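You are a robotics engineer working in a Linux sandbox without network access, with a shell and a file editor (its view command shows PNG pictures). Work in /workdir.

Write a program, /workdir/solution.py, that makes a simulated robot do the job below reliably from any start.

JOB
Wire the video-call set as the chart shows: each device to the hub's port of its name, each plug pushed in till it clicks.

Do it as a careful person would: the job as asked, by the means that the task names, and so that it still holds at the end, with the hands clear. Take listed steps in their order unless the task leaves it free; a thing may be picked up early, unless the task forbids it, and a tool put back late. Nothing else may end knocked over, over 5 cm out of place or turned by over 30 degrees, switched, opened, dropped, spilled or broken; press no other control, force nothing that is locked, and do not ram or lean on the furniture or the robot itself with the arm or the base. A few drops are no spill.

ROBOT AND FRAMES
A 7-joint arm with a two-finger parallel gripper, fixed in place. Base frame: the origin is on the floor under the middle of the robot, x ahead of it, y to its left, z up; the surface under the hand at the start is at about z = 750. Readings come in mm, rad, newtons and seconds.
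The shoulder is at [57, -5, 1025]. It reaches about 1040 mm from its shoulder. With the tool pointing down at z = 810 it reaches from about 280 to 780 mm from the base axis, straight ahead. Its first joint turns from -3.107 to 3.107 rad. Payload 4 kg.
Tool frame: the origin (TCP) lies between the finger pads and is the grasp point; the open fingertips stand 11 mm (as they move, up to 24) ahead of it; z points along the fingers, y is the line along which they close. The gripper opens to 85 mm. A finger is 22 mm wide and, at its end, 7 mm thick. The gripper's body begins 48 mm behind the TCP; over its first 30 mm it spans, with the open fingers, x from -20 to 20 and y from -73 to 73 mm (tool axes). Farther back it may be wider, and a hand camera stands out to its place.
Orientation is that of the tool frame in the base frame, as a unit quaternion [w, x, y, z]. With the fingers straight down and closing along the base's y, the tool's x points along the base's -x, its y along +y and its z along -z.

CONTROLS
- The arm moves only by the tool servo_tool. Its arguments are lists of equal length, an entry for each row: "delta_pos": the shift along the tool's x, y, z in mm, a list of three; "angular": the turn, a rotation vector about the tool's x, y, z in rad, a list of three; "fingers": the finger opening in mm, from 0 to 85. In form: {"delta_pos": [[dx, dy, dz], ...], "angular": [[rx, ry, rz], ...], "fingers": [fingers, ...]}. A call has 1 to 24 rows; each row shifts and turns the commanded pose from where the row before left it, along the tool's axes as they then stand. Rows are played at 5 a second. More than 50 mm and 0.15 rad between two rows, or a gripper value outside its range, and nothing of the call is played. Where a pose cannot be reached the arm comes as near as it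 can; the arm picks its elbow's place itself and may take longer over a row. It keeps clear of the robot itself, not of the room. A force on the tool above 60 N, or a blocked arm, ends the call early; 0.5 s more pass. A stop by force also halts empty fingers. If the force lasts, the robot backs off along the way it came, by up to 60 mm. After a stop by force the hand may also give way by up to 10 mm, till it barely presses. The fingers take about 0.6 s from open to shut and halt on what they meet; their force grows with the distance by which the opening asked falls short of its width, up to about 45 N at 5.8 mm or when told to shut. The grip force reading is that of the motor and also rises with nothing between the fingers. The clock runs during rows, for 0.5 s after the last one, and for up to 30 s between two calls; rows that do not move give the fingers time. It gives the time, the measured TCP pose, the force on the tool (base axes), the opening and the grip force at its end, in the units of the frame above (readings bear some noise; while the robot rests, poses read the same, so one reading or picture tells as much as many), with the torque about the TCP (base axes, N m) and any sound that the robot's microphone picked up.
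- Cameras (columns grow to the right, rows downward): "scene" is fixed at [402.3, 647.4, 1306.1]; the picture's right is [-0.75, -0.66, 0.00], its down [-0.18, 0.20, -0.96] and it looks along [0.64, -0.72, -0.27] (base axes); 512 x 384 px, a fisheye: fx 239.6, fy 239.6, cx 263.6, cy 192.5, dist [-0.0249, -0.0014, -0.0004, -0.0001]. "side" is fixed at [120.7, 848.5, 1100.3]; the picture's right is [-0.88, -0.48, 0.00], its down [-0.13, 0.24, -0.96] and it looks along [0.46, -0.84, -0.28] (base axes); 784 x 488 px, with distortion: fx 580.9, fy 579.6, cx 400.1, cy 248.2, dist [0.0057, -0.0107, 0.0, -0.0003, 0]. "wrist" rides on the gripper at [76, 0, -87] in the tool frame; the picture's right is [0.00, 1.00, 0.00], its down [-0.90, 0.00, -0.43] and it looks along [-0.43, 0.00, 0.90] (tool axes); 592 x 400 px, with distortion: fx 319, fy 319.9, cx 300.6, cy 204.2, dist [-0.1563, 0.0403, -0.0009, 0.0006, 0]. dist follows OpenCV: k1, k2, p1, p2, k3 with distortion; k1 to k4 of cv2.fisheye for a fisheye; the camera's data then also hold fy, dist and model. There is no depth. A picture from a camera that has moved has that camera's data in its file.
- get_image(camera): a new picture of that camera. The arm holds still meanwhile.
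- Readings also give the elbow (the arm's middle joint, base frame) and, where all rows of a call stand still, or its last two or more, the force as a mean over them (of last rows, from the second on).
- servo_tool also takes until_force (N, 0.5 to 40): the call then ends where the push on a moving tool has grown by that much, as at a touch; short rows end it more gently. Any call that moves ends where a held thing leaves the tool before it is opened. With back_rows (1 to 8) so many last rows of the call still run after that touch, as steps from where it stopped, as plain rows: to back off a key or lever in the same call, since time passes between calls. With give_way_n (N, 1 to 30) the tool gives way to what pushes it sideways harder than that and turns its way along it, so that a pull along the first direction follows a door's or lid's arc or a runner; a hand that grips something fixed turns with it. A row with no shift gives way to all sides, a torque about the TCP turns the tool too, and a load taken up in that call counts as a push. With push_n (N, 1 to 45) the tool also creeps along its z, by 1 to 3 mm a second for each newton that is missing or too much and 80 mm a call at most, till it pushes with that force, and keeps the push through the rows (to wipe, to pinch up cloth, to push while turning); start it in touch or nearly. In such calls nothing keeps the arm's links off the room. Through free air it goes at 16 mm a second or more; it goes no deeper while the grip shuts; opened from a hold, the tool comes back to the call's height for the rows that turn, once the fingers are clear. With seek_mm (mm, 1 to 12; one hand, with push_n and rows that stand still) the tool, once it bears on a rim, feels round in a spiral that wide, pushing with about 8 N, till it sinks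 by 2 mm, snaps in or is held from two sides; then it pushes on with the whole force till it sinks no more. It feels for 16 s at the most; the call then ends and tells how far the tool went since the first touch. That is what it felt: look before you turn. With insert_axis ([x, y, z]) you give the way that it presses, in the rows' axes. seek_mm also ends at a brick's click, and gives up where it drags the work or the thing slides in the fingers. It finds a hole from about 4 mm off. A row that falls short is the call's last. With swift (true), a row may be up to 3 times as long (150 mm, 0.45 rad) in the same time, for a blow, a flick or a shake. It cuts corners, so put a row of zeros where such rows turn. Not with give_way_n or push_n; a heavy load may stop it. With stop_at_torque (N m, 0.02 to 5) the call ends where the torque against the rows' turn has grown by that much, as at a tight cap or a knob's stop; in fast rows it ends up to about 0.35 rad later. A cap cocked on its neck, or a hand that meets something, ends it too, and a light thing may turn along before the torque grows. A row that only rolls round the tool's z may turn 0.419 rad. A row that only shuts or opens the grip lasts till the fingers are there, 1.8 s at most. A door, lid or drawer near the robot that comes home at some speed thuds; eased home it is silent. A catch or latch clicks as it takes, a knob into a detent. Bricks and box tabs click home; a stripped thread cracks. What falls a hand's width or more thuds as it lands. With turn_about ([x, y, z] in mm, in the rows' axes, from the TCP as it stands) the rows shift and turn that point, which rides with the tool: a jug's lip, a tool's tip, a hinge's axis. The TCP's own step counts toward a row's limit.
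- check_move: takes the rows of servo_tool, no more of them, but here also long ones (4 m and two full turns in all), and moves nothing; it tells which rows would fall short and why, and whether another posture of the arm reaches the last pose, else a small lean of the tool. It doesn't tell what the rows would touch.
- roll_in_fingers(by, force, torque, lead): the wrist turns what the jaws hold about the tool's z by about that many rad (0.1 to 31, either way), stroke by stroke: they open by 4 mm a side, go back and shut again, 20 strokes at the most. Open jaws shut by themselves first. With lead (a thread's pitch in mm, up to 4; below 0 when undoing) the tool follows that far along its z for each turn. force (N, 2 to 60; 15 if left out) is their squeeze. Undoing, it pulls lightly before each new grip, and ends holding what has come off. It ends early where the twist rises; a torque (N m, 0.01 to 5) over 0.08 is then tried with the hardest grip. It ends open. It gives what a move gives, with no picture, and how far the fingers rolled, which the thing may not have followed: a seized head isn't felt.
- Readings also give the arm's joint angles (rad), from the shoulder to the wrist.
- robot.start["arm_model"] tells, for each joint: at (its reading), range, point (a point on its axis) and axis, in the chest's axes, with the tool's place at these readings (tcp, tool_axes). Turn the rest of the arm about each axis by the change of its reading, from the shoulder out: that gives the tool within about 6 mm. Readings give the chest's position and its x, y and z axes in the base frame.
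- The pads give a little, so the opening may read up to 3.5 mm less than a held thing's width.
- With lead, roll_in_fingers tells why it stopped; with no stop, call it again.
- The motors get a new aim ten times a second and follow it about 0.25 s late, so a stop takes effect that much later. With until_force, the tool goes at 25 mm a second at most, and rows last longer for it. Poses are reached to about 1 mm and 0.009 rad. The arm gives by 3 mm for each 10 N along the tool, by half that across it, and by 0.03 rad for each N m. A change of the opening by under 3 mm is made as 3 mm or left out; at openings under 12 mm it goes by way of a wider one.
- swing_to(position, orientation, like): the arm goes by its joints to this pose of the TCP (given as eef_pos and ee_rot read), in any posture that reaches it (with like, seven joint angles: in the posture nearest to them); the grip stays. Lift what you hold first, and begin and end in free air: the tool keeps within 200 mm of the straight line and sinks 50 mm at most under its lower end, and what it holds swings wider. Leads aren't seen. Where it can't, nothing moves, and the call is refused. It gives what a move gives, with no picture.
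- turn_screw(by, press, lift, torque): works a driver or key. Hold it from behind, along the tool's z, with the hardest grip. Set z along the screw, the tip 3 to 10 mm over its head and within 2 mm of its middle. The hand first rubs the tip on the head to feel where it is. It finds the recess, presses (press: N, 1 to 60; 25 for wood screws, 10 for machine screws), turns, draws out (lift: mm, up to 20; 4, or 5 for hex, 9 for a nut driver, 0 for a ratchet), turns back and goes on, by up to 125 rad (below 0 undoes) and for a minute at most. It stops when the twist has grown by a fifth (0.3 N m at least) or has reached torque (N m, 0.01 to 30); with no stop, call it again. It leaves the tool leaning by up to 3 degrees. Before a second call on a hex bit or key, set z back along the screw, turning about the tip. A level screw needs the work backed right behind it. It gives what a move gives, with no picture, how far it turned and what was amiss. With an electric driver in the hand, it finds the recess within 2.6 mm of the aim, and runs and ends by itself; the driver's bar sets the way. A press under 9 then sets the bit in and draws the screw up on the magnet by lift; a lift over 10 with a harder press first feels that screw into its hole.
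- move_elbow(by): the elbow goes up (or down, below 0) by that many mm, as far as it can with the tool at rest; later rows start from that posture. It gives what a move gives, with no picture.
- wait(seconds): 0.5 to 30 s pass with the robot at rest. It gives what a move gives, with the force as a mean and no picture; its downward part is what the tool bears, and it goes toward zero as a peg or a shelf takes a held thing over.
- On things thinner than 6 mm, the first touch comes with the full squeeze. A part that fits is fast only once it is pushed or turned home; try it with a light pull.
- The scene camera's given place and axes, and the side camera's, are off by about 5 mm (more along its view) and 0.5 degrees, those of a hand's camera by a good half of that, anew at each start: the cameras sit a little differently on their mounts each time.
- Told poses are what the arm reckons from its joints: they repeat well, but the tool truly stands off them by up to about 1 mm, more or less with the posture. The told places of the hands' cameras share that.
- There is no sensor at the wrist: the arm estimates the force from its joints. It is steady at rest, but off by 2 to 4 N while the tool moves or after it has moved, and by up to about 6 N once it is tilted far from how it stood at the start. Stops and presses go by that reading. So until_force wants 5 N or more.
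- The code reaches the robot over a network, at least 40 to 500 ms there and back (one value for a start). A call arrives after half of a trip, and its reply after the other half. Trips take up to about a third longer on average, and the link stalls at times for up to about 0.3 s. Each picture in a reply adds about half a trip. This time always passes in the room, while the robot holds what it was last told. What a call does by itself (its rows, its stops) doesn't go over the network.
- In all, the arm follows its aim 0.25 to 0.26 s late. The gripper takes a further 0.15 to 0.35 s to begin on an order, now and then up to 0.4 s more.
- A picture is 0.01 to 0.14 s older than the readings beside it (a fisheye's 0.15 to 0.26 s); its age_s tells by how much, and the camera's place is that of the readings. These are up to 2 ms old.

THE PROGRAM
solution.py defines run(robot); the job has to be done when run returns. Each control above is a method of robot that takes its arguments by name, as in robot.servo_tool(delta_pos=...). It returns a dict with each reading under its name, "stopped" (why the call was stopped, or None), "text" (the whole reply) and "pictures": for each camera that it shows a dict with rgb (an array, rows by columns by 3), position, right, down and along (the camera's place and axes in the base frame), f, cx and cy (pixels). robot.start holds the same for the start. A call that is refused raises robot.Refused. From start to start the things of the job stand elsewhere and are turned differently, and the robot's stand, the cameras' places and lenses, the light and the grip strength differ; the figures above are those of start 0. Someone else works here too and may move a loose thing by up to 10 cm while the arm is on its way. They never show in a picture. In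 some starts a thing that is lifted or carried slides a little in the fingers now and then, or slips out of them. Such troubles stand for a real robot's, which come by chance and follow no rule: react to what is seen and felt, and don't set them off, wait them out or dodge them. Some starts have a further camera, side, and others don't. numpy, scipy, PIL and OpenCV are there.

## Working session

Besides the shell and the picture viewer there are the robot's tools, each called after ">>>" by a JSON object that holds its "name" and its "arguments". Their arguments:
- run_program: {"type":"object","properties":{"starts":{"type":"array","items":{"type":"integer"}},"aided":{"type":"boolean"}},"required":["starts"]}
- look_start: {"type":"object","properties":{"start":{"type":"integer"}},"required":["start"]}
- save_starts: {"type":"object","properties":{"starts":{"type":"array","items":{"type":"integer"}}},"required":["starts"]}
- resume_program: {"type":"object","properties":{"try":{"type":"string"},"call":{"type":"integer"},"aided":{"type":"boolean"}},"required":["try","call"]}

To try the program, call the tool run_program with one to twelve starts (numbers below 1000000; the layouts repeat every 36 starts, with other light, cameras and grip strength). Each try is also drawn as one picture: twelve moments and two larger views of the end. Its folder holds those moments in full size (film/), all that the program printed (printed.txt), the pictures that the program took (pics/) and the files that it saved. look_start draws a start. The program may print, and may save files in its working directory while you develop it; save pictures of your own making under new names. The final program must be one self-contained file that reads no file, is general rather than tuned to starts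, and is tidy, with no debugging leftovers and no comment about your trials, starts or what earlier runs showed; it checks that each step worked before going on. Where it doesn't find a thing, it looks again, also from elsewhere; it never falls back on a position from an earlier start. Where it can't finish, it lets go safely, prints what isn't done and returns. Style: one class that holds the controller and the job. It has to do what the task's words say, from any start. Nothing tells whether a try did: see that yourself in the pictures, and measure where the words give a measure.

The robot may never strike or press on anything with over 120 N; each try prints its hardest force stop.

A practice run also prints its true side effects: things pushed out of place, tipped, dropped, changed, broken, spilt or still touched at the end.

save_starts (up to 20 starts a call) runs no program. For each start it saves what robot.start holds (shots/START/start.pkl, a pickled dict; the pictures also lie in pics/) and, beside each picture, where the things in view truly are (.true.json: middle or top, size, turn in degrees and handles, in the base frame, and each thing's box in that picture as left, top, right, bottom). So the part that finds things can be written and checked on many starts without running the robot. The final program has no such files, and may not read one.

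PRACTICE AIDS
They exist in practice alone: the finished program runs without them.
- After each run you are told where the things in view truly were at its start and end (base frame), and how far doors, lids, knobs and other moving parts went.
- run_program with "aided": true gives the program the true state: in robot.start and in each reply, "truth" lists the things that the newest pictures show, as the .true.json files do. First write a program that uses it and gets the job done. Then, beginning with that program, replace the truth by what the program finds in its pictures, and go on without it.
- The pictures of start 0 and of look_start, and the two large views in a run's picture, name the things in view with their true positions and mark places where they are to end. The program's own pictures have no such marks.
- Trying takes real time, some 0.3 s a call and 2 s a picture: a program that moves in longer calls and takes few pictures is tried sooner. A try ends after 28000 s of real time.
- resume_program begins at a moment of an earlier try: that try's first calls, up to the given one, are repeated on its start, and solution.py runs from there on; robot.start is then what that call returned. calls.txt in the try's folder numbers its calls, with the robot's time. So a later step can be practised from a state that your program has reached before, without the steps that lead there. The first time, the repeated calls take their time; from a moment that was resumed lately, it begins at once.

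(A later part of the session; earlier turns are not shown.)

View /workdir/tmp/a.png

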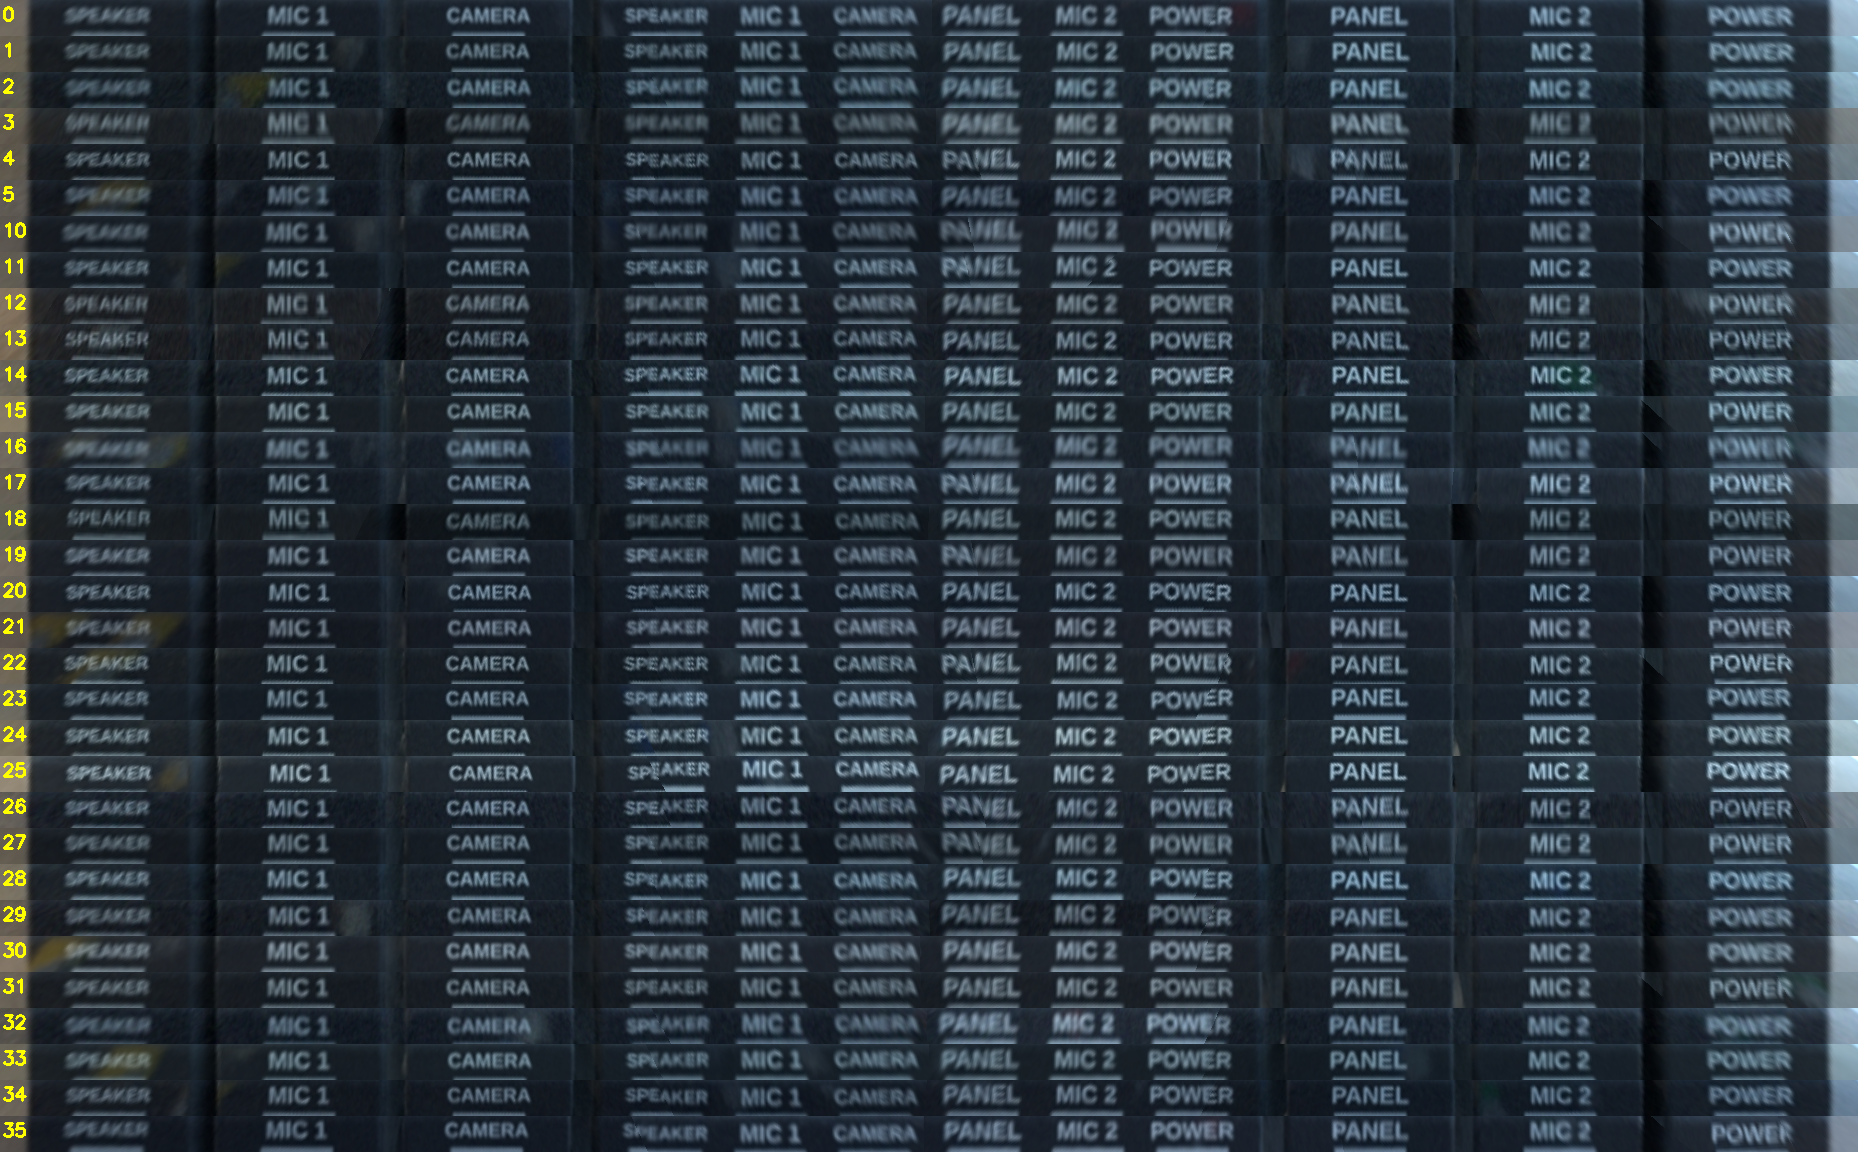

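```bash
cd /workdir && wc -l src/*.py && cat src/a_head.py src/b_geom.py
```

```text
  107 src/a_head.py
  112 src/b_geom.py
   58 src/c_rail.py
  327 src/d_leads.py
   62 src/e_plug.py
  276 src/f_arm.py
  259 src/g_plugging.py
   79 src/h_cable.py
  314 src/i_plan.py
 1594 total
"""Wires the video-call set: six leads, each from a device to the hub's port of the same name.

Lengths are in mm, angles in rad, forces in N. Poses are 4 x 4 matrices in the robot's base frame.
The rail's frame lies in the middle of the hub's face, at the height of the ports, with x into the
ports and y to the left. A plug's frame lies in the middle of its body, with x towards its tip.
"""
from collections import Counter, namedtuple
from contextlib import suppress
from functools import partial
from types import SimpleNamespace as Record

import cv2
import numpy as np
from scipy import ndimage
from scipy.spatial.transform import Rotation

# The wiring chart: name, colour of the lead, and the y of the device's and the hub's port.
CHART = (
    ("SPEAKER", "red", 345.0, 110.0),
    ("MIC 1", "blue", 265.0, 66.0),
    ("CAMERA", "yellow", 185.0, 22.0),
    ("PANEL", "green", -185.0, -22.0),
    ("MIC 2", "blue", -265.0, -66.0),
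    ("POWER", "white", -345.0, -110.0),
)
PORTS = np.array(sorted(y for row in CHART for y in row[2:]))
PLATE = (15.1, 10.1)  # half width and half height of the light plate round a port
PORT_HEIGHT = 35.5  # above the table
TABLE = 750.0
EDGE, END, ROUNDING = -253.0, -470.0, 110.0  # the table's front x, right y and corner radius

# The plugs: the body's length, width, height and corner radius, the tip's length, and how strongly
# the colour stands out from the table's.
KINDS = {
    "red": Record(length=30.0, width=12.0, height=12.0, corner=4.0, tip=14.0, vivid=1.1),
    "blue": Record(length=30.0, width=15.0, height=13.0, corner=2.2, tip=13.0, vivid=1.1),
    "yellow": Record(length=30.0, width=20.0, height=11.0, corner=2.2, tip=9.0, vivid=1.3),
    "green": Record(length=30.0, width=16.0, height=10.0, corner=2.2, tip=9.0, vivid=0.57),
    "white": Record(length=30.0, width=13.0, height=13.0, corner=4.0, tip=9.0, vivid=1.55),
}
RELIEF = 10.0  # length of the sleeve between a plug's body and its cable
CABLE = 335.0
HANG = 192.0  # from the middle of a hanging lead down to its tips

# The top view of the table (rail frame), at a millimetre a cell.
PLAN_X, PLAN_Y = np.arange(-420.0, 0.0), np.arange(-560.0, 640.0)
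PLAN = np.stack(np.meshgrid(PLAN_X, PLAN_Y, indexing="ij"), -1)

# The looks at the table, in turn as long as they show no way on: how far aside, and how tilted.
VIEWPOINTS = ((0, 0.25), (55, 0.1), (-55, 0.45), (25, 0.5), (-25, 0.0))
ROUNDS = 80  # of looking and acting, at the most

OPEN = 85.0
PULL = 14.0  # the most that a lead is pulled with
TWIST = 1.3  # the most that a lying cable is turned by; more would wind it round the fingers
FINGERTIP = 24.0  # ahead of the TCP, with the fingers nearly shut

# How far a fit may shift and turn a pose from where it is expected.
LOOSE_RAIL = np.array([5, 5, 3, 0.005, 0.005, 0.02])
NEAR_RAIL = np.array([1.0, 1.5, 0.6, 0.002, 0.001, 0.003])
LYING = np.array([4, 4, 0.01, 1e-3, 1e-3, 0.15])
PROPPED = np.array([4, 4, 4, 0.1, 0.2, 0.15])
IN_HAND = np.array([4, 0.7, 0.01, 1e-3, 1e-3, 0.015])
SEATED = np.array([4, 0.5, 0.01, 1e-3, 1e-3, 0.02])

# Where the tip feels for a port, to the side of and above its place as seen.
PROBES = ((0, 1.1), (-0.4, 2.8), (-0.4, -0.8), (1.3, 1.1), (-1.4, 1.1), (0, 5), (0, -3))


def finger_blocks(gap):
    """The corners of blocks (tool frame) that enclose the fingers at this opening."""
    tip = FINGERTIP - 13 * (gap / OPEN) ** 2.5
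    inner, blocks = gap / 2, []
    for side in (-1, 1):
        for depth, ys, zs in ((11, (inner, inner + 8), (tip - 38, tip)),
                              (14, (inner + 2, inner + 18), (tip - 60, tip - 26)),
                              (20, (inner + 6, max(inner + 32, 62)), (-75, tip - 42))):
            blocks.append(np.array([(x, side * y, z) for x in (-depth, depth) for y in ys for z in zs]))
    return blocks


def hand_points(gap):
    """Points (tool frame) all over the fingers, the gripper's body and the camera."""
    bounds = [(block.min(0), block.max(0)) for block in finger_blocks(gap)]
    bounds += [((-45, -45, -200), (45, 45, -80)), ((50, -25, -120), (100, 25, -80))]
    return np.concatenate([np.stack(np.meshgrid(*np.linspace(low, high, 4).T), -1).reshape(-1, 3)
                           for low, high in bounds])


def plug_grasp(kind, tilt):
    """The tool's pose in a lying plug's frame: the fingers' lowest corner is just off the table."""
    tool = hand((0, 0, 0), tilt=tilt)
    corner = (5 - kind.length / 2, 0, 1.2 - kind.height / 2)
    return shifted(tool, corner - carry(tool, (-11, 0, FINGERTIP)))


def sleeve_grasp(kind, tilt):
    """The tool's pose in a plug's frame with the fingertips on its sleeve, against its body's rear."""
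    tool = hand((0, 0, 0), tilt=tilt)
    return shifted(tool, (-kind.length / 2, 0, 1.0) - carry(tool, (11, 0, FINGERTIP)))


def cable_grasp(yaw, tilt):
    """The tool's pose that pinches a cable which runs through the origin, on the table."""
    tool = hand((0, 0, 0), yaw, tilt)
    x, y, _ = carry(tool, (-8 * np.sign(tilt), 0, FINGERTIP))
    return shifted(tool, (-x, -y, FINGERTIP * np.cos(tilt) + 11 * abs(np.sin(tilt))))

# ------------------------------------------------------------------------------------ geometry
def frame(at=(0, 0, 0), yaw=0.0, pitch=0.0, roll=0.0):
    """A pose from its place and angles; a positive pitch lowers its x axis."""
    pose = np.eye(4)
    pose[:3, :3] = Rotation.from_euler("ZYX", [yaw, pitch, roll]).as_matrix()
    pose[:3, 3] = at
    return pose


def nudge(step):
    """A pose from a shift and a rotation vector."""
    pose = np.eye(4)
    pose[:3, :3] = Rotation.from_rotvec(step[3:6]).as_matrix()
    pose[:3, 3] = step[:3]
    return pose


def between(start, end):
    """The shift and rotation vector that lead from one pose to another, in the first one's axes."""
    step = np.linalg.inv(start) @ end
    return np.r_[step[:3, 3], Rotation.from_matrix(step[:3, :3]).as_rotvec()]


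def shifted(pose, by):
    """The pose, shifted along the base's axes."""
    return frame(by) @ pose


def carry(pose, points):
    """Points of the pose's frame in the frame that the pose is given in."""
    return np.asarray(points, float) @ pose[:3, :3].T + pose[:3, 3]


def route(start, poses, step):
    """Poses along straight lines through the given ones, at most a step apart."""
    path = []
    for pose in poses:
        move = between(start, pose)
        count = int(max(1, np.ceil(np.linalg.norm(move[:3]) / step),
                        np.ceil(np.linalg.norm(move[3:]) / min(0.14, step / 120))))
        path += [start @ nudge(move * (k + 1) / count) for k in range(count)]
        start = pose
    return path


def heading(pose):
    return np.arctan2(pose[1, 0], pose[0, 0])


def wrapped(angle):
    return (angle + np.pi) % (2 * np.pi) - np.pi


def hand(at, yaw=0.0, tilt=0.0, roll=0.0):
    """A tool pose with the camera ahead and the fingers tilted forward from straight down."""
    return frame(at, yaw, 0.0, roll) @ frame(pitch=-tilt, roll=np.pi)


def camera_pose(picture):
    pose = np.eye(4)
    axes = np.array([picture["right"], picture["down"], picture["along"]]).T
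    pose[:3, :3] = Rotation.from_matrix(axes).as_matrix()
    pose[:3, 3] = picture["position"]
    return pose


def project(view, points, pose=None):
    """Pixels of points in a view; what lies far outside the lens's field stays outside."""
    local = carry(np.linalg.inv(view.pose if pose is None else pose), points)
    flat = local[..., :2] / np.maximum(local[..., 2:], 1.0)
    x, y = np.moveaxis(np.clip(flat, -2.0, 2.0), -1, 0)
    k1, k2, p1, p2, k3 = view.dist
    r2 = x * x + y * y
    gain = 1 + r2 * (k1 + r2 * (k2 + r2 * k3))
    bent = np.stack([x * gain + 2 * p1 * x * y + p2 * (r2 + 2 * x * x),
                     y * gain + p1 * (r2 + 2 * y * y) + 2 * p2 * x * y], -1)
    return bent * view.focal + view.centre


def sample(image, pixels, outside=np.nan):
    """A one-channel image's values at the pixels."""
    return ndimage.map_coordinates(image, [pixels[..., 1], pixels[..., 0]], order=1, cval=outside)


def find_edges(image, pixels, outward, reach):
    """Where the image falls off most steeply along each outward direction, and by how much."""
    steps = np.arange(-reach - 1.0, reach + 1.01, 0.25)
    profile = sample(image, pixels[:, None] + outward[:, None] * steps[:, None])
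    slope = -ndimage.gaussian_filter1d(profile, 2.0, axis=1, order=1, mode="nearest") * 4
    slope = np.nan_to_num(slope, nan=-1.0)
    best = 4 + np.argmax((slope * (1 - 0.3 * (steps / reach) ** 2))[:, 4:-4], axis=1)
    rows = np.arange(len(pixels))
    before, peak, after = (slope[rows, best + k] for k in (-2, 0, 2))
    bend = before - 2 * peak + after
    fine = np.clip(0.5 * (before - after) / np.minimum(bend, -1e-9), -1, 1)
    good = (bend < 0) & (np.minimum(before, after) > 0)
    return steps[best] + 0.5 * fine, np.where(good, peak, 0.0)


def solve(misfit, start, spread, scale):
    """Robust least squares, with a prior of the given spread round zero."""
    guess = np.array(start, float)
    for _ in range(3):
        error = misfit(guess)
        slopes = np.stack([(misfit(guess + 1e-3 * step) - error) / 1e-3
                           for step in np.diag(spread)], 1)
        weight = 1 / (1 + (error / scale) ** 2) / scale ** 2
        normal = slopes.T @ (weight[:, None] * slopes) + np.eye(len(guess))
        guess -= spread * np.linalg.solve(normal, slopes.T @ (weight * error) + guess / spread)
    return guess
```

```bash
cd /workdir && cat src/f_arm.py
```

```text
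Step = namedtuple("Step", "cost name lead row take info", defaults=[None])


def dearer(steps, by):
    return (step._replace(cost=step.cost + by) for step in steps)


class Setback(Exception):
    """A step didn't work; the job looks again and goes on."""


class WiringJob:
    """The arm's controller and the job."""

    def __init__(self, robot):
        self.robot = robot
        self.reading = robot.start
        self.aim = self.tool()
        self.fingers = OPEN
        self.heard = []
        model = robot.start["arm_model"]
        chest = np.eye(4)
        chest[:3, :3] = np.array(robot.start["chest axes"]).T
        chest[:3, 3] = robot.start["chest position"]
        joints = carry(chest, model["point"])
        self.shoulder = joints[1]
        self.upper_arm = np.linalg.norm(joints[3] - joints[1])
        self.forearm = np.linalg.norm(joints[5] - joints[3])
        self.hand_length = np.linalg.norm(carry(chest, model["tcp"]) - joints[5])
        self.camera = np.linalg.inv(self.aim) @ camera_pose(robot.start["pictures"]["wrist"])
        self.mount = np.eye(4)  # how the camera sits off its told place
        self.bloom = 0.0  # by how many pixels light things spread in its pictures
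        self.rail = None
        self.calibrated = False
        self.fruitless = 0  # how many surveys there have been since the last plug went home
        self.blind = 0  # how many of them have shown no way on
        self.idle = np.zeros(3)  # the force reading with nothing touched
        self.home = set()  # the ports whose plugs have clicked
        self.checked = set()  # those of them that were still home at the end
        self.entangled = False  # whether a cable may still cling to the fingers
        self.way_back = []  # poses that lead to where what the hand holds can be put down
        self.tried = Counter()  # the kinds of step taken since the last plug went home
        self.spent = []  # the places where the fingers took or laid something since then

    # ---------------------------------------------------------------------------------- motion
    def tool(self):
        w, x, y, z = self.reading["ee_rot"]
        pose = frame(self.reading["eef_pos"])
        pose[:3, :3] = Rotation.from_quat([x, y, z, w]).as_matrix()
        return pose

    def force(self):
        return np.array(self.reading.get("mean force", self.reading["contact_force"]), float)

    def command(self, control, **arguments):
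        try:
            self.reading = getattr(self.robot, control)(**arguments)
        except self.robot.Refused as refusal:
            raise Setback(f"{control} was refused: {refusal}") from None
        if self.reading.get("heard"):
            self.heard.append(str(self.reading["heard"]))

    def slack(self, pose):
        """How well the arm reaches a pose: above zero, it does."""
        to_wrist = pose[:3, 3] - self.hand_length * pose[:3, 2] - self.shoulder
        span = np.linalg.norm(to_wrist)
        way = to_wrist / span
        up = np.array([0, 0, 1.0]) - way * way[2]
        along = (span ** 2 + self.upper_arm ** 2 - self.forearm ** 2) / (2 * span)
        rise = np.sqrt(max(self.upper_arm ** 2 - along ** 2, 0.0))
        forearm = to_wrist - along * way - rise * up / np.linalg.norm(up)
        bend = np.arccos(np.clip(forearm @ pose[:3, 2] / np.linalg.norm(forearm), -1, 1))
        return min(span - 255, self.upper_arm + self.forearm - 12 - span, 200 * (1.95 - bend))

    def clear(self, pose, gap):
        """Tells whether the hand at this pose keeps off the rail and what stands on it."""
        if self.rail is None:
            return True
        x, y, z = carry(np.linalg.inv(self.rail) @ pose, hand_points(gap)).T
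        hit = (((x > -10) & (z < -22)) | ((x > -3) & (z < 32)) | ((x > 70) & (z < 260))
               | ((x > 0) & (np.abs(y) > 140) & (z < 106)))
        for port in self.home:
            hit |= (x > -43) & (np.abs(y - port) < 11) & (np.abs(z) < 8)
        return not hit.any()

    def play(self, poses, step=45.0, rest=0, **options):
        """Plays rows from the aim through the poses. Tells whether all of them ran."""
        path = [self.aim] + route(self.aim, poses, step) + [poses[-1]] * rest
        rows = [between(a, b) for a, b in zip(path, path[1:])]
        self.aim = poses[-1]
        for first in range(0, len(rows), 24):
            part = np.array(rows[first:first + 24])
            self.command("servo_tool", delta_pos=part[:, :3].tolist(), angular=part[:, 3:].tolist(),
                         fingers=[self.fingers] * len(part), **options)
            if self.reading["stopped"] or "out of reach" in self.reading["text"]:
                self.aim = self.tool()
                return False
        return True

    def trust_reading(self):
        """Draws the aim towards the measured pose, so that no error builds up between them."""
        error = between(self.aim, self.tool())
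        near = np.linalg.norm(error[:3]) < 2 and np.linalg.norm(error[3:]) < 0.015
        self.aim = self.aim @ nudge(error * (0.5 if near else 1.0))

    def move(self, *poses, step=45.0, rest=0, within=3.0, **options):
        """Goes through the poses in free air and makes sure that the tool got there."""
        if min(map(self.slack, poses)) < -8:
            raise Setback("a pose is out of reach")
        for _ in range(3):
            self.trust_reading()
            ran = self.play(poses, step, rest, **options)
            error = between(poses[-1], self.tool())
            if np.linalg.norm(error[:3]) < within and np.linalg.norm(error[3:]) < 0.03:
                return
            if not ran or np.linalg.norm(self.force()) > 12:
                raise Setback("the arm was held up on its way")
            poses = poses[-1:]
        if np.linalg.norm(error[:3]) > 3:
            raise Setback("the arm doesn't reach its aim")

    def passable(self, pose):
        """The nearest pose that the arm reaches with the hand clear of the rail."""
        outward = np.r_[unit(np.arctan2(pose[1, 3], pose[0, 3])), 0]
        for size in range(0, 200, 4):
            for way in (-outward, outward, np.array([0, 0, 1.0])):
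                other = shifted(pose, size * way)
                if self.slack(other) > 0 and self.clear(other, self.fingers):
                    return other
        raise Setback("there is no way for the arm")

    def travel(self, *poses, step=42.0, rest=1, **options):
        """Like move, but round what the arm doesn't reach and over the rail."""
        path = route(self.aim, poses, step)
        self.move(*map(self.passable, path[:-1]), path[-1], step=step + 6, rest=rest, **options)

    def grip(self, opening):
        self.fingers = float(opening)
        self.play([self.aim], rest=2)

    def unwind(self):
        """Gives the arm a posture that leaves its joints room to turn. The hand has to be high up."""
        joints = np.array(self.reading["joint angles"])
        if np.all(np.abs(joints[::2]) < (1.7, 0.9, 1.5, 2.0)) and min(joints[1], joints[5], self.aim[0, 0]) > 0:
            return
        w, x, y, z = np.roll(Rotation.from_matrix(hand((0, 0, 0))[:3, :3]).as_quat(), 1)
        side = float(np.clip(self.aim[1, 3], -200, 300))
        for at in ((470, side, 1010), (450, 100, 1060), (400, -150, 1050), (350, 300, 1060)):
            turn = float(np.arctan2(at[1], at[0]))
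            try:
                self.command("swing_to", position=at, orientation=[w, x, y, z],
                             like=[turn, 0.4, 0.0, 1.5, 0.0, 1.2, -turn])
            except Setback as trouble:
                self.note("unwind", trouble)
                continue
            self.aim = self.tool()
            self.note("unwound", joints, self.reading["joint angles"])
            return

    def rise(self):
        """Takes the empty hand straight up, out of reach of the leads, and unwinds the arm.

        Where a cable holds on to a finger, the hand comes down a little and turns to and fro."""
        for turn in (0.0, 1.2, -2.4, 2.4, -1.2):
            self.aim = self.tool()
            if self.aim[2, 3] > TABLE + 190:
                break
            with suppress(Setback):
                if turn:
                    self.note("CAUGHT", turn)
                    lower = shifted(self.aim, (0, 0, min(0, TABLE + 80 - self.aim[2, 3])))
                    self.move(lower, lower @ frame(yaw=turn), within=8, until_force=PULL)
            with suppress(Setback):
                top = self.passable(shifted(self.aim, (0, 0, TABLE + 210 - self.aim[2, 3])))
                self.travel(top, within=8, **(dict(until_force=10) if self.entangled else {}))
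        self.aim, self.entangled = self.tool(), False
        self.unwind()

    def brace(self):
        """Lowers the elbow to the side, so that more than one wrist joint bears a level push."""
        for _ in range(5):
            tool = self.tool()
            forearm = carry(tool, (0, 0, -self.hand_length)) - self.reading["elbow"]
            hinge = np.cross(forearm, tool[:3, 2])
            if abs(hinge @ tool[:3, 1]) < 0.75 * np.linalg.norm(hinge):
                return
            self.command("move_elbow", by=-30)

    def look(self):
        """A view from the hand's camera."""
        reply = self.robot.get_image(camera="wrist")
        if reply.get("heard"):
            self.heard.append(str(reply["heard"]))
        return self.view_of(reply["pictures"]["wrist"], self.reading["finger_gap"])

    def view_of(self, picture, gap):
        rgb = np.asarray(picture["rgb"], np.float32)
        view = Record(rgb=rgb, grey=rgb.mean(2), told=camera_pose(picture), dist=picture["dist"],
                      focal=np.array([picture["f"], picture["fy"]]),
                      centre=np.array([picture["cx"], picture["cy"]]), bloom=self.bloom)
        view.pose = view.told @ self.mount
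        view.free = np.ones(rgb.shape[:2], np.float32)
        for block in finger_blocks(gap):
            pixels = project(view, block, self.camera @ self.mount)
            cv2.fillConvexPoly(view.free, cv2.convexHull(np.round(pixels).astype(np.int32)), 0.0)
        view.free = cv2.erode(view.free, np.ones((13, 13)))
        if self.rail is not None:
            view.hues = hues(rgb / table_colour(view, self.rail))
        return view

    def eye_at(self, target, distance, yaw=0.0, tilt=0.45, roll=0.0, above=0.0):
        """The tool pose that sees a point from so far, that many rad above the picture's middle."""
        pose = hand((0, 0, 0), yaw, tilt, roll)
        seen = carry(pose @ self.camera, distance * np.array([0, -np.sin(above), np.cos(above)]))
        return shifted(pose, np.asarray(target) - seen)

    # -------------------------------------------------------------------------------- the rail
    def find_rail(self):
        self.unwind()
        for y in (100, 300, -100, 200, 0):
            self.move(hand((500, y, 980), tilt=0.7), rest=1)
            rough, score = spot_rail(self.look())
            if score < 1.5:
                continue
            self.move(self.eye_at(rough[:3, 3], 290, heading(rough), 0.55, above=0.25), rest=1)
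            view = self.look()
            rough, score = spot_rail(view)
            if score > 2.0:
                self.rail, agreeing = fit_rail(view, rough, LOOSE_RAIL)
                self.note("rail", score, agreeing, self.rail[:3, 3].round(1))
                if agreeing > 100:
                    return
        raise Setback("the hub isn't to be seen")

    def calibrate(self):
        """Looks at the ports from several sides and fits the rail's pose and the camera's mount."""
        views = []
        for y, yaw, tilt, roll in ((260, 0.5, 0.9, 0.0), (200, -0.1, 0.6, -0.3), (60, -0.5, 0.8, 0.0),
                                   (0, 0.0, 0.45, 0.0), (-60, 0.5, 0.8, 0.0), (-200, 0.1, 0.6, 0.3),
                                   (-260, -0.5, 0.9, 0.0)):
            options = [self.eye_at(carry(self.rail, (0, y, 0)), 215, heading(self.rail) + yaw,
                                   tilt * less, roll, above) for less in (1.0, 0.85, 0.7, 0.55)
                       for above in (0.25,)]
            pose = next((pose for pose in options if self.slack(pose) > 0), None)
            if pose is not None:
                self.move(pose, rest=2)
                views.append(self.look())
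        self.fit_mount(views)

    def fit_mount(self, views):
        found = []
        for view in views:
            seen, agreeing = fit_rail(view, self.rail, LOOSE_RAIL, (7, 4, 2.5, 1.5))
            if agreeing > 50:
                found.append((view, plate_edges(view, seen, 1.5)))
        if len(found) < 4:
            raise Setback("the ports are not seen well enough")
        level = frame((*self.rail[:2, 3], TABLE + PORT_HEIGHT), heading(self.rail))

        def misfit(steps):
            mount, rail, *wobbles = map(nudge, steps[:-1].reshape(-1, 6))
            return steps[-1] + np.concatenate(
                [plate_misfit(view, edges, level @ rail, view.told @ mount @ wobble)
                 for (view, edges), wobble in zip(found, wobbles)])

        spread = np.r_[3, 3, 5, [0.004] * 3, 10, 10, 1.5, 1e-3, 5e-4, 0.05,
                       np.tile([0.3] * 3 + [0.001] * 3, len(found)), 0.5]
        steps = np.zeros(len(spread))
        for scale in (4.0, 1.0, 0.5):
            steps = solve(misfit, steps, spread, scale)
        self.mount, self.rail = nudge(steps[:6]), level @ nudge(steps[6:12])
        self.bloom += steps[-1]
        self.calibrated = True
        self.note("calib", steps[:6].round(4).tolist(), round(self.bloom, 2), np.median(np.abs(misfit(steps))).round(2), self.rail[:3, 3].round(1).tolist())
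```

```bash
cd /workdir && cat src/g_plugging.py
```

```text
    # ------------------------------------------------------------------------------- plugging in
    def on_table(self, at, yaw=0.0, height=0.0):
        """A pose in the base frame from a place of the top view."""
        return self.rail @ frame((*at, height - PORT_HEIGHT), yaw)

    def place(self, pose=None):
        """The place of a pose, or of the hand, in the top view."""
        return carry(np.linalg.inv(self.rail), (self.aim if pose is None else pose)[:3, 3])[:2]

    def before_port(self, port, kind, depth, rail=None):
        """The pose of a plug whose tip is that deep in the port."""
        return (self.rail if rail is None else rail) @ frame((depth - kind.tip - kind.length / 2, port, 0))

    def tilt_for(self, plug, goals):
        """A tilt of the tool with which it can take the plug and bring it to these poses, or None."""
        lying = self.on_table(plug.at, plug.yaw, plug.kind.height / 2)
        for tilt in (0.6, 0.7, 0.5, 0.8, 0.42, 0.34):
            grasp = plug_grasp(plug.kind, tilt)
            above = [shifted(lying @ grasp, (0, 0, up)) for up in (0, 10, 20, 30, 60)]
            if (min(map(self.slack, above + [goal @ grasp for goal in goals])) > 2
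                    and all(self.clear(pose, plug.kind.width + 10) for pose in above)):
                return tilt
        return None

    def grasp_tilt(self, plug, port):
        """A tilt of the tool with which it can both take the plug and push it home, or None."""
        return self.tilt_for(plug, [self.before_port(port, plug.kind, depth)
                                    for depth in (-45, plug.kind.tip + 28)])

    def look_from_the_side(self, lying):
        """A list with a slanting view of a plug, which shows how high it lies, if the arm gets one."""
        poses = [self.eye_at(lying[:3, 3], 200, heading(lying), tilt, roll, 0.15)
                 for tilt in (0.45, 0.7, 0.2) for roll in (0.6, -0.6)]
        poses = [pose for pose in poses if self.slack(pose) > 10 and self.clear(pose, 60.0)]
        if not poses:
            return []
        self.travel(max(poses[:2], key=lambda pose: pose[0, 2]), rest=2)
        return [self.look()]

    def inspect(self, plug, grasp):
        """Brings the hand over a plug. Gives the plug's pose as seen from close by, less its roll."""
        kind = plug.kind
        lying = self.on_table(plug.at, plug.yaw, kind.height / 2)
        aside = self.look_from_the_side(lying)
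        self.travel(shifted(lying @ grasp, (0, 0, 70)), shifted(lying @ grasp, (0, 0, 30)), rest=2)
        view = self.look()
        at, yaw, score = match_plug(top_view([view], self.rail, False)[0][plug.colour], kind, plug.at)
        lying, (share,) = fit_plug([view], plug.colour, self.on_table(at, yaw, kind.height / 2), LYING)
        self.note("take", plug.colour, plug.at.round(), round(plug.yaw, 2), "moved", (at - plug.at).round(1), round(score, 2), "share", round(share, 2))
        if aside:
            raised, agreement = fit_raised_plug([view, *aside], plug.colour, lying)
            dip = -np.arcsin(raised[2, 0])
            self.note("3d", plug.colour, between(lying, raised).round(3).tolist(), round(agreement, 2), round(dip, 3))
            if agreement > 0.55 and (abs(dip) > 0.04 or raised[2, 3] > lying[2, 3] + 2):
                lying, share = frame(raised[:3, 3], heading(raised), dip), agreement
        if score < 0.5 or share < 0.4 or abs(wrapped(yaw - plug.yaw)) > 0.35:
            raise Setback(f"the {plug.colour} plug isn't where it was")
        return lying

    def take_plug(self, plug, tilt):
        """Grasps a plug that lies on the table. Gives its pose in the tool's frame."""
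        kind, grasp = plug.kind, plug_grasp(plug.kind, tilt)
        self.fingers = kind.width + 10
        lying = self.inspect(plug, grasp)
        for level in np.linspace(0, np.arcsin(lying[2, 0]), 4):
            pose = lying @ frame(pitch=level) @ grasp
            pose = shifted(pose, (0, 0, max(0, TABLE + 0.3 - carry(pose, hand_points(0))[:, 2].min())))
            if self.slack(shifted(pose, (0, 0, 14))) > 0 and self.clear(pose, self.fingers):
                break
        self.move(shifted(pose, (0, 0, 14)), pose, step=15, rest=1)
        planned = np.linalg.inv(pose) @ lying
        error = between(planned, np.linalg.inv(self.tool()) @ lying)
        held = planned @ nudge(error * [1, 0, 1, 0, 1, 0])
        self.grip(0)
        self.note("gap", self.reading["finger_gap"], self.reading["grip_force"], self.force(), error.round(3), between(lying @ grasp, pose).round(2))
        if not -1.4 < self.reading["finger_gap"] - kind.width < 1.5:
            if abs(self.reading["finger_gap"] - kind.height) < 1.4:
                self.lay_flat(kind, held)
            raise Setback(f"the {plug.colour} plug isn't gripped by its sides")
        return held

    def lay_flat(self, kind, held):
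        """Rolls a plug that was gripped on its edge to one side, or next time the other, and lets go."""
        plug, gap = self.aim @ held, kind.height + 10
        plug = self.on_table((-175, self.place(plug)[1]), wrapped(heading(plug) - heading(self.rail)) / 2)
        self.tried["roll"] += 1
        for roll in (-1) ** self.tried["roll"] * np.array([1.1, 0.95, 0.8, -1.1, -0.95, -0.8]):
            rolled = plug @ frame(roll=roll) @ np.linalg.inv(held)
            rolled = shifted(rolled, (0, 0, TABLE + 5 - carry(rolled, hand_points(gap))[:, 2].min()))
            if self.slack(rolled) > 4 and self.clear(rolled, gap) and rolled[:3, 2] @ self.rail[:3, 0] > -0.2:
                self.note("roll", roll, rolled[:3, 3])
                self.way_back, self.entangled = [shifted(self.aim, (0, 0, up)) for up in (50, 2)], True
                self.travel(self.way_back[0], shifted(rolled, (0, 0, 20)), rolled, step=20, until_force=PULL)
                self.let_go(gap)
                return

    def holds(self, kind):
        return self.reading["finger_gap"] > kind.width - 3.5

    def line_up(self, colour, held, port, back):
        """Draws a held plug back by so much and brings it before a port.

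        Gives its pose in the hand and the rail's pose, as seen."""
        kind, grasp = KINDS[colour], np.linalg.inv(held)
        self.way_back = [shifted(self.aim, (0, 0, 2))]
        start = self.aim @ held @ frame((-back, 0, 0))
        x, y = self.place(start)
        raised = self.on_table((min(x, -70), y), heading(start) - heading(self.rail), PORT_HEIGHT + 30)
        over = shifted(self.before_port(port, kind, -35), (0, 0, 30))
        self.travel(*(self.passable(shifted(start @ grasp, (0, 0, up))) for up in (8, 20)), step=15, rest=0, within=5)
        self.way_back[:0] = [raised @ grasp, self.aim]
        self.travel(raised @ grasp, over @ grasp, self.before_port(port, kind, -22) @ grasp, step=25, rest=2)
        self.way_back[:0] = [self.aim, over @ grasp]
        if not self.holds(kind):
            raise Setback(f"the {colour} plug slipped out of the fingers")
        view = self.look()
        tool = view.told @ np.linalg.inv(self.camera)
        seen, (share,) = fit_plug([view], colour, tool @ held, IN_HAND)
        free, (share2,) = fit_plug([view], colour, seen, [4, 1, 4, 0.01, 0.2, 0.05], (3, 2))
        near = frame((0, port, 0))
        rail, agreeing = fit_rail(view, self.rail, NEAR_RAIL, (5, 2.5, 1.5), near)
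        self.note("in hand", between(tool @ held, seen).round(3), round(share, 2), "free", between(seen, free).round(3), round(share2, 2), "rail", between(self.rail @ near, rail @ near).round(3), agreeing)
        if share < (0.25 if colour == "white" else 0.4):
            raise Setback(f"the {colour} plug has moved in the fingers")
        return np.linalg.inv(tool) @ seen, rail if agreeing > 15 else self.rail

    def depth(self, kind, held, port, rail):
        """Where the held plug's tip is, seen from the mouth of the port."""
        tip = carry(np.linalg.inv(rail) @ self.tool() @ held, (kind.length / 2 + kind.tip, 0, 0))
        return tip - [0, port, 0]

    def insert(self, kind, held, port, rail):
        """Feels for the port with the plug's tip and pushes the plug in where it gives."""
        grasp = np.linalg.inv(held)
        for side, up in PROBES:
            before, inside = (self.before_port(port, kind, depth, rail) @ frame((0, side, up)) @ grasp
                              for depth in (-5, 8))
            self.move(before, step=12, rest=2, within=0.8)
            self.idle = self.force()
            self.play([inside], step=3, until_force=7)
            tip = self.depth(kind, held, port, rail)
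            self.note("probe", side, up, "tip", tip.round(1), "F", (self.force() - self.idle).round(1))
            if tip[0] > 0.6 and self.holds(kind) and self.press(kind, held, port, rail, 34):
                return
            if not self.holds(kind):
                return
            self.aim = self.tool()
            self.move(shifted(self.aim, -rail[:3, 0] * (self.depth(kind, held, port, rail)[0] + 6)), step=8)
        raise Setback("the plug doesn't find the port")

    def press(self, kind, held, port, rail, most):
        """Pushes straight along the port with a force that rises to the most, until the plug clicks.

        The aim makes up for how the arm gives. Tells whether the plug got well into the port."""
        self.aim = start = self.tool()
        axes, ahead, turn, push = rail[:3, :3], np.zeros(3), np.zeros(3), 0.0
        depth = first = self.depth(kind, held, port, rail)[0]
        while ahead[0] < 42 and depth < kind.tip + 4 and not self.clicked():
            if push > (most if depth > kind.tip - 6 else 25 if depth > first + 0.7 else 16):
                break
            force = (self.force() - self.idle) @ axes
            more = np.clip((54 - push) * 0.35, 1.0, 4.0 if push > 5 else 6.0)
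            ahead += [more, 0.12 * force[1], 0.12 * force[2] + 0.18 * more]
            turn -= 0.8 * between(start @ held, self.tool() @ held)[3:]
            pose = shifted(start, axes @ ahead) @ held @ nudge(np.r_[0, 0, 0, turn]) @ np.linalg.inv(held)
            ran = self.play([pose], step=3, rest=2)
            depth, push = self.depth(kind, held, port, rail)[0], -(self.force() - self.idle) @ axes[:, 0]
            self.note("  push", ahead.round(1), "tip", self.depth(kind, held, port, rail).round(1), "F", (self.force() - self.idle).round(1), "rot", between(start, self.tool())[3:].round(3), self.reading["finger_gap"], self.heard)
            if not ran:
                break
        self.play([shifted(self.tool(), -axes[:, 0] * 0.05 * push)], step=8, rest=1)
        return self.clicked() or depth > kind.tip - 6

    def clicked(self):
        return any("snap" in sound or "click" in sound for sound in self.heard)

    def let_go(self, opening, back=45.0):
        """Opens the fingers and draws them back along the tool."""
        self.way_back = []
        self.grip(opening)
        self.aim = self.tool()
        self.move(self.passable(self.aim @ frame((0, 0, -back))), step=25, rest=1)

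    def seat(self, colour, port):
        """How far the plug in a port stands out from it, as a close view shows; None with no plug."""
        kind, view = KINDS[colour], self.look()
        near = frame((0, port, 0))
        rail, _ = fit_rail(view, self.rail, NEAR_RAIL, (5, 2.5, 1.5), near)
        fits = [fit_plug([view], colour, self.before_port(port, kind, kind.tip - out, rail), SEATED, (5, 3, 2))
                for out in (0, 4, 8)]
        pose, (share,) = max(fits, key=lambda fit: fit[1][0])
        out = -between(self.before_port(port, kind, kind.tip, rail), pose)[0]
        self.note("seat", colour, port, round(out, 1), round(share, 2))
        return out if share > 0.3 else None, rail

    def plug_in(self, plug, port, tilt, back):
        held, rail = self.line_up(plug.colour, self.take_plug(plug, tilt), port, back)
        self.heard.clear()
        self.insert(plug.kind, held, port, rail)
        self.let_go(plug.kind.width + 10)
        self.make_fast(plug.colour, port, self.clicked())
        self.tried.clear()
        self.spent.clear()
        self.blind = self.fruitless = 0

    def face_port(self, kind, port):
        """Brings the open hand to where its camera sees the plug in a port from close by."""
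        tilt = self.grasp_tilt(Record(at=(-100, port), yaw=0.0, kind=kind), port) or 0.6
        pose = self.before_port(port, kind, kind.tip) @ plug_grasp(kind, tilt)
        self.fingers = kind.width + 10
        self.travel(self.passable(pose @ frame((0, 0, -45))), rest=2)

    def push_home(self, kind, port, out, rail):
        """Pushes a plug that stands out of its port from behind, where the fingers cannot slide."""
        plug = self.before_port(port, kind, kind.tip - out, rail)
        grasp = max((sleeve_grasp(kind, tilt) for tilt in (0.9, 0.8, 0.7, 0.6, 0.5, 0.4)),
                    key=lambda grasp: min(15, *(self.slack(plug @ frame(by) @ grasp)
                                                for by in ((35, 0, 0), (-12, 0, 35)))))
        self.fingers = 16.0
        self.move(plug @ frame((-12, 0, 35)) @ grasp, step=15, rest=1)
        self.brace()
        self.heard.clear()
        for lower in (1.0, 4.0, -2.0):
            self.move(plug @ frame((-2.5, 0, -lower)) @ grasp, step=15, rest=2, within=1.0)
            self.idle = self.force()
            self.grip(0)
            self.note("sleeve", lower, self.reading["finger_gap"], (self.force() - self.idle).round(1))
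            if self.reading["finger_gap"] > 3.5:
                self.press(kind, np.linalg.inv(grasp) @ frame((0, 0, lower)), port, rail, 50)
                break
            self.grip(16.0)
        self.let_go(16.0, 35.0)
        self.face_port(kind, port)

    def make_fast(self, colour, port, clicked):
        """Makes sure that a plug in its port is home, with a harder push if need be."""
        for attempt in range(4):
            out, rail = self.seat(colour, port)
            if out is None and not clicked:
                self.home.discard(port)
                raise Setback(f"the {colour} plug isn't in its port")
            self.home.add(port)
            if out is None or out < (2.0 if clicked or attempt else -9):
                return
            if attempt < 3:
                self.push_home(KINDS[colour], port, out, rail)
                clicked = self.clicked()
        raise Setback(f"the {colour} plug doesn't click")

    def check_plugs(self, ports):
        """Looks at these plugs again from close by and pushes home any that has come out a little."""
        colours = {port: row[1] for row in CHART for port in row[2:]}
        for port in sorted(ports, reverse=bool(self.place()[1] > 0)):
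            self.face_port(KINDS[colours[port]], port)
            out, _ = self.seat(colours[port], port)
            if out is None or out > 2.0:
                self.make_fast(colours[port], port, False)
            self.checked.add(port)
```

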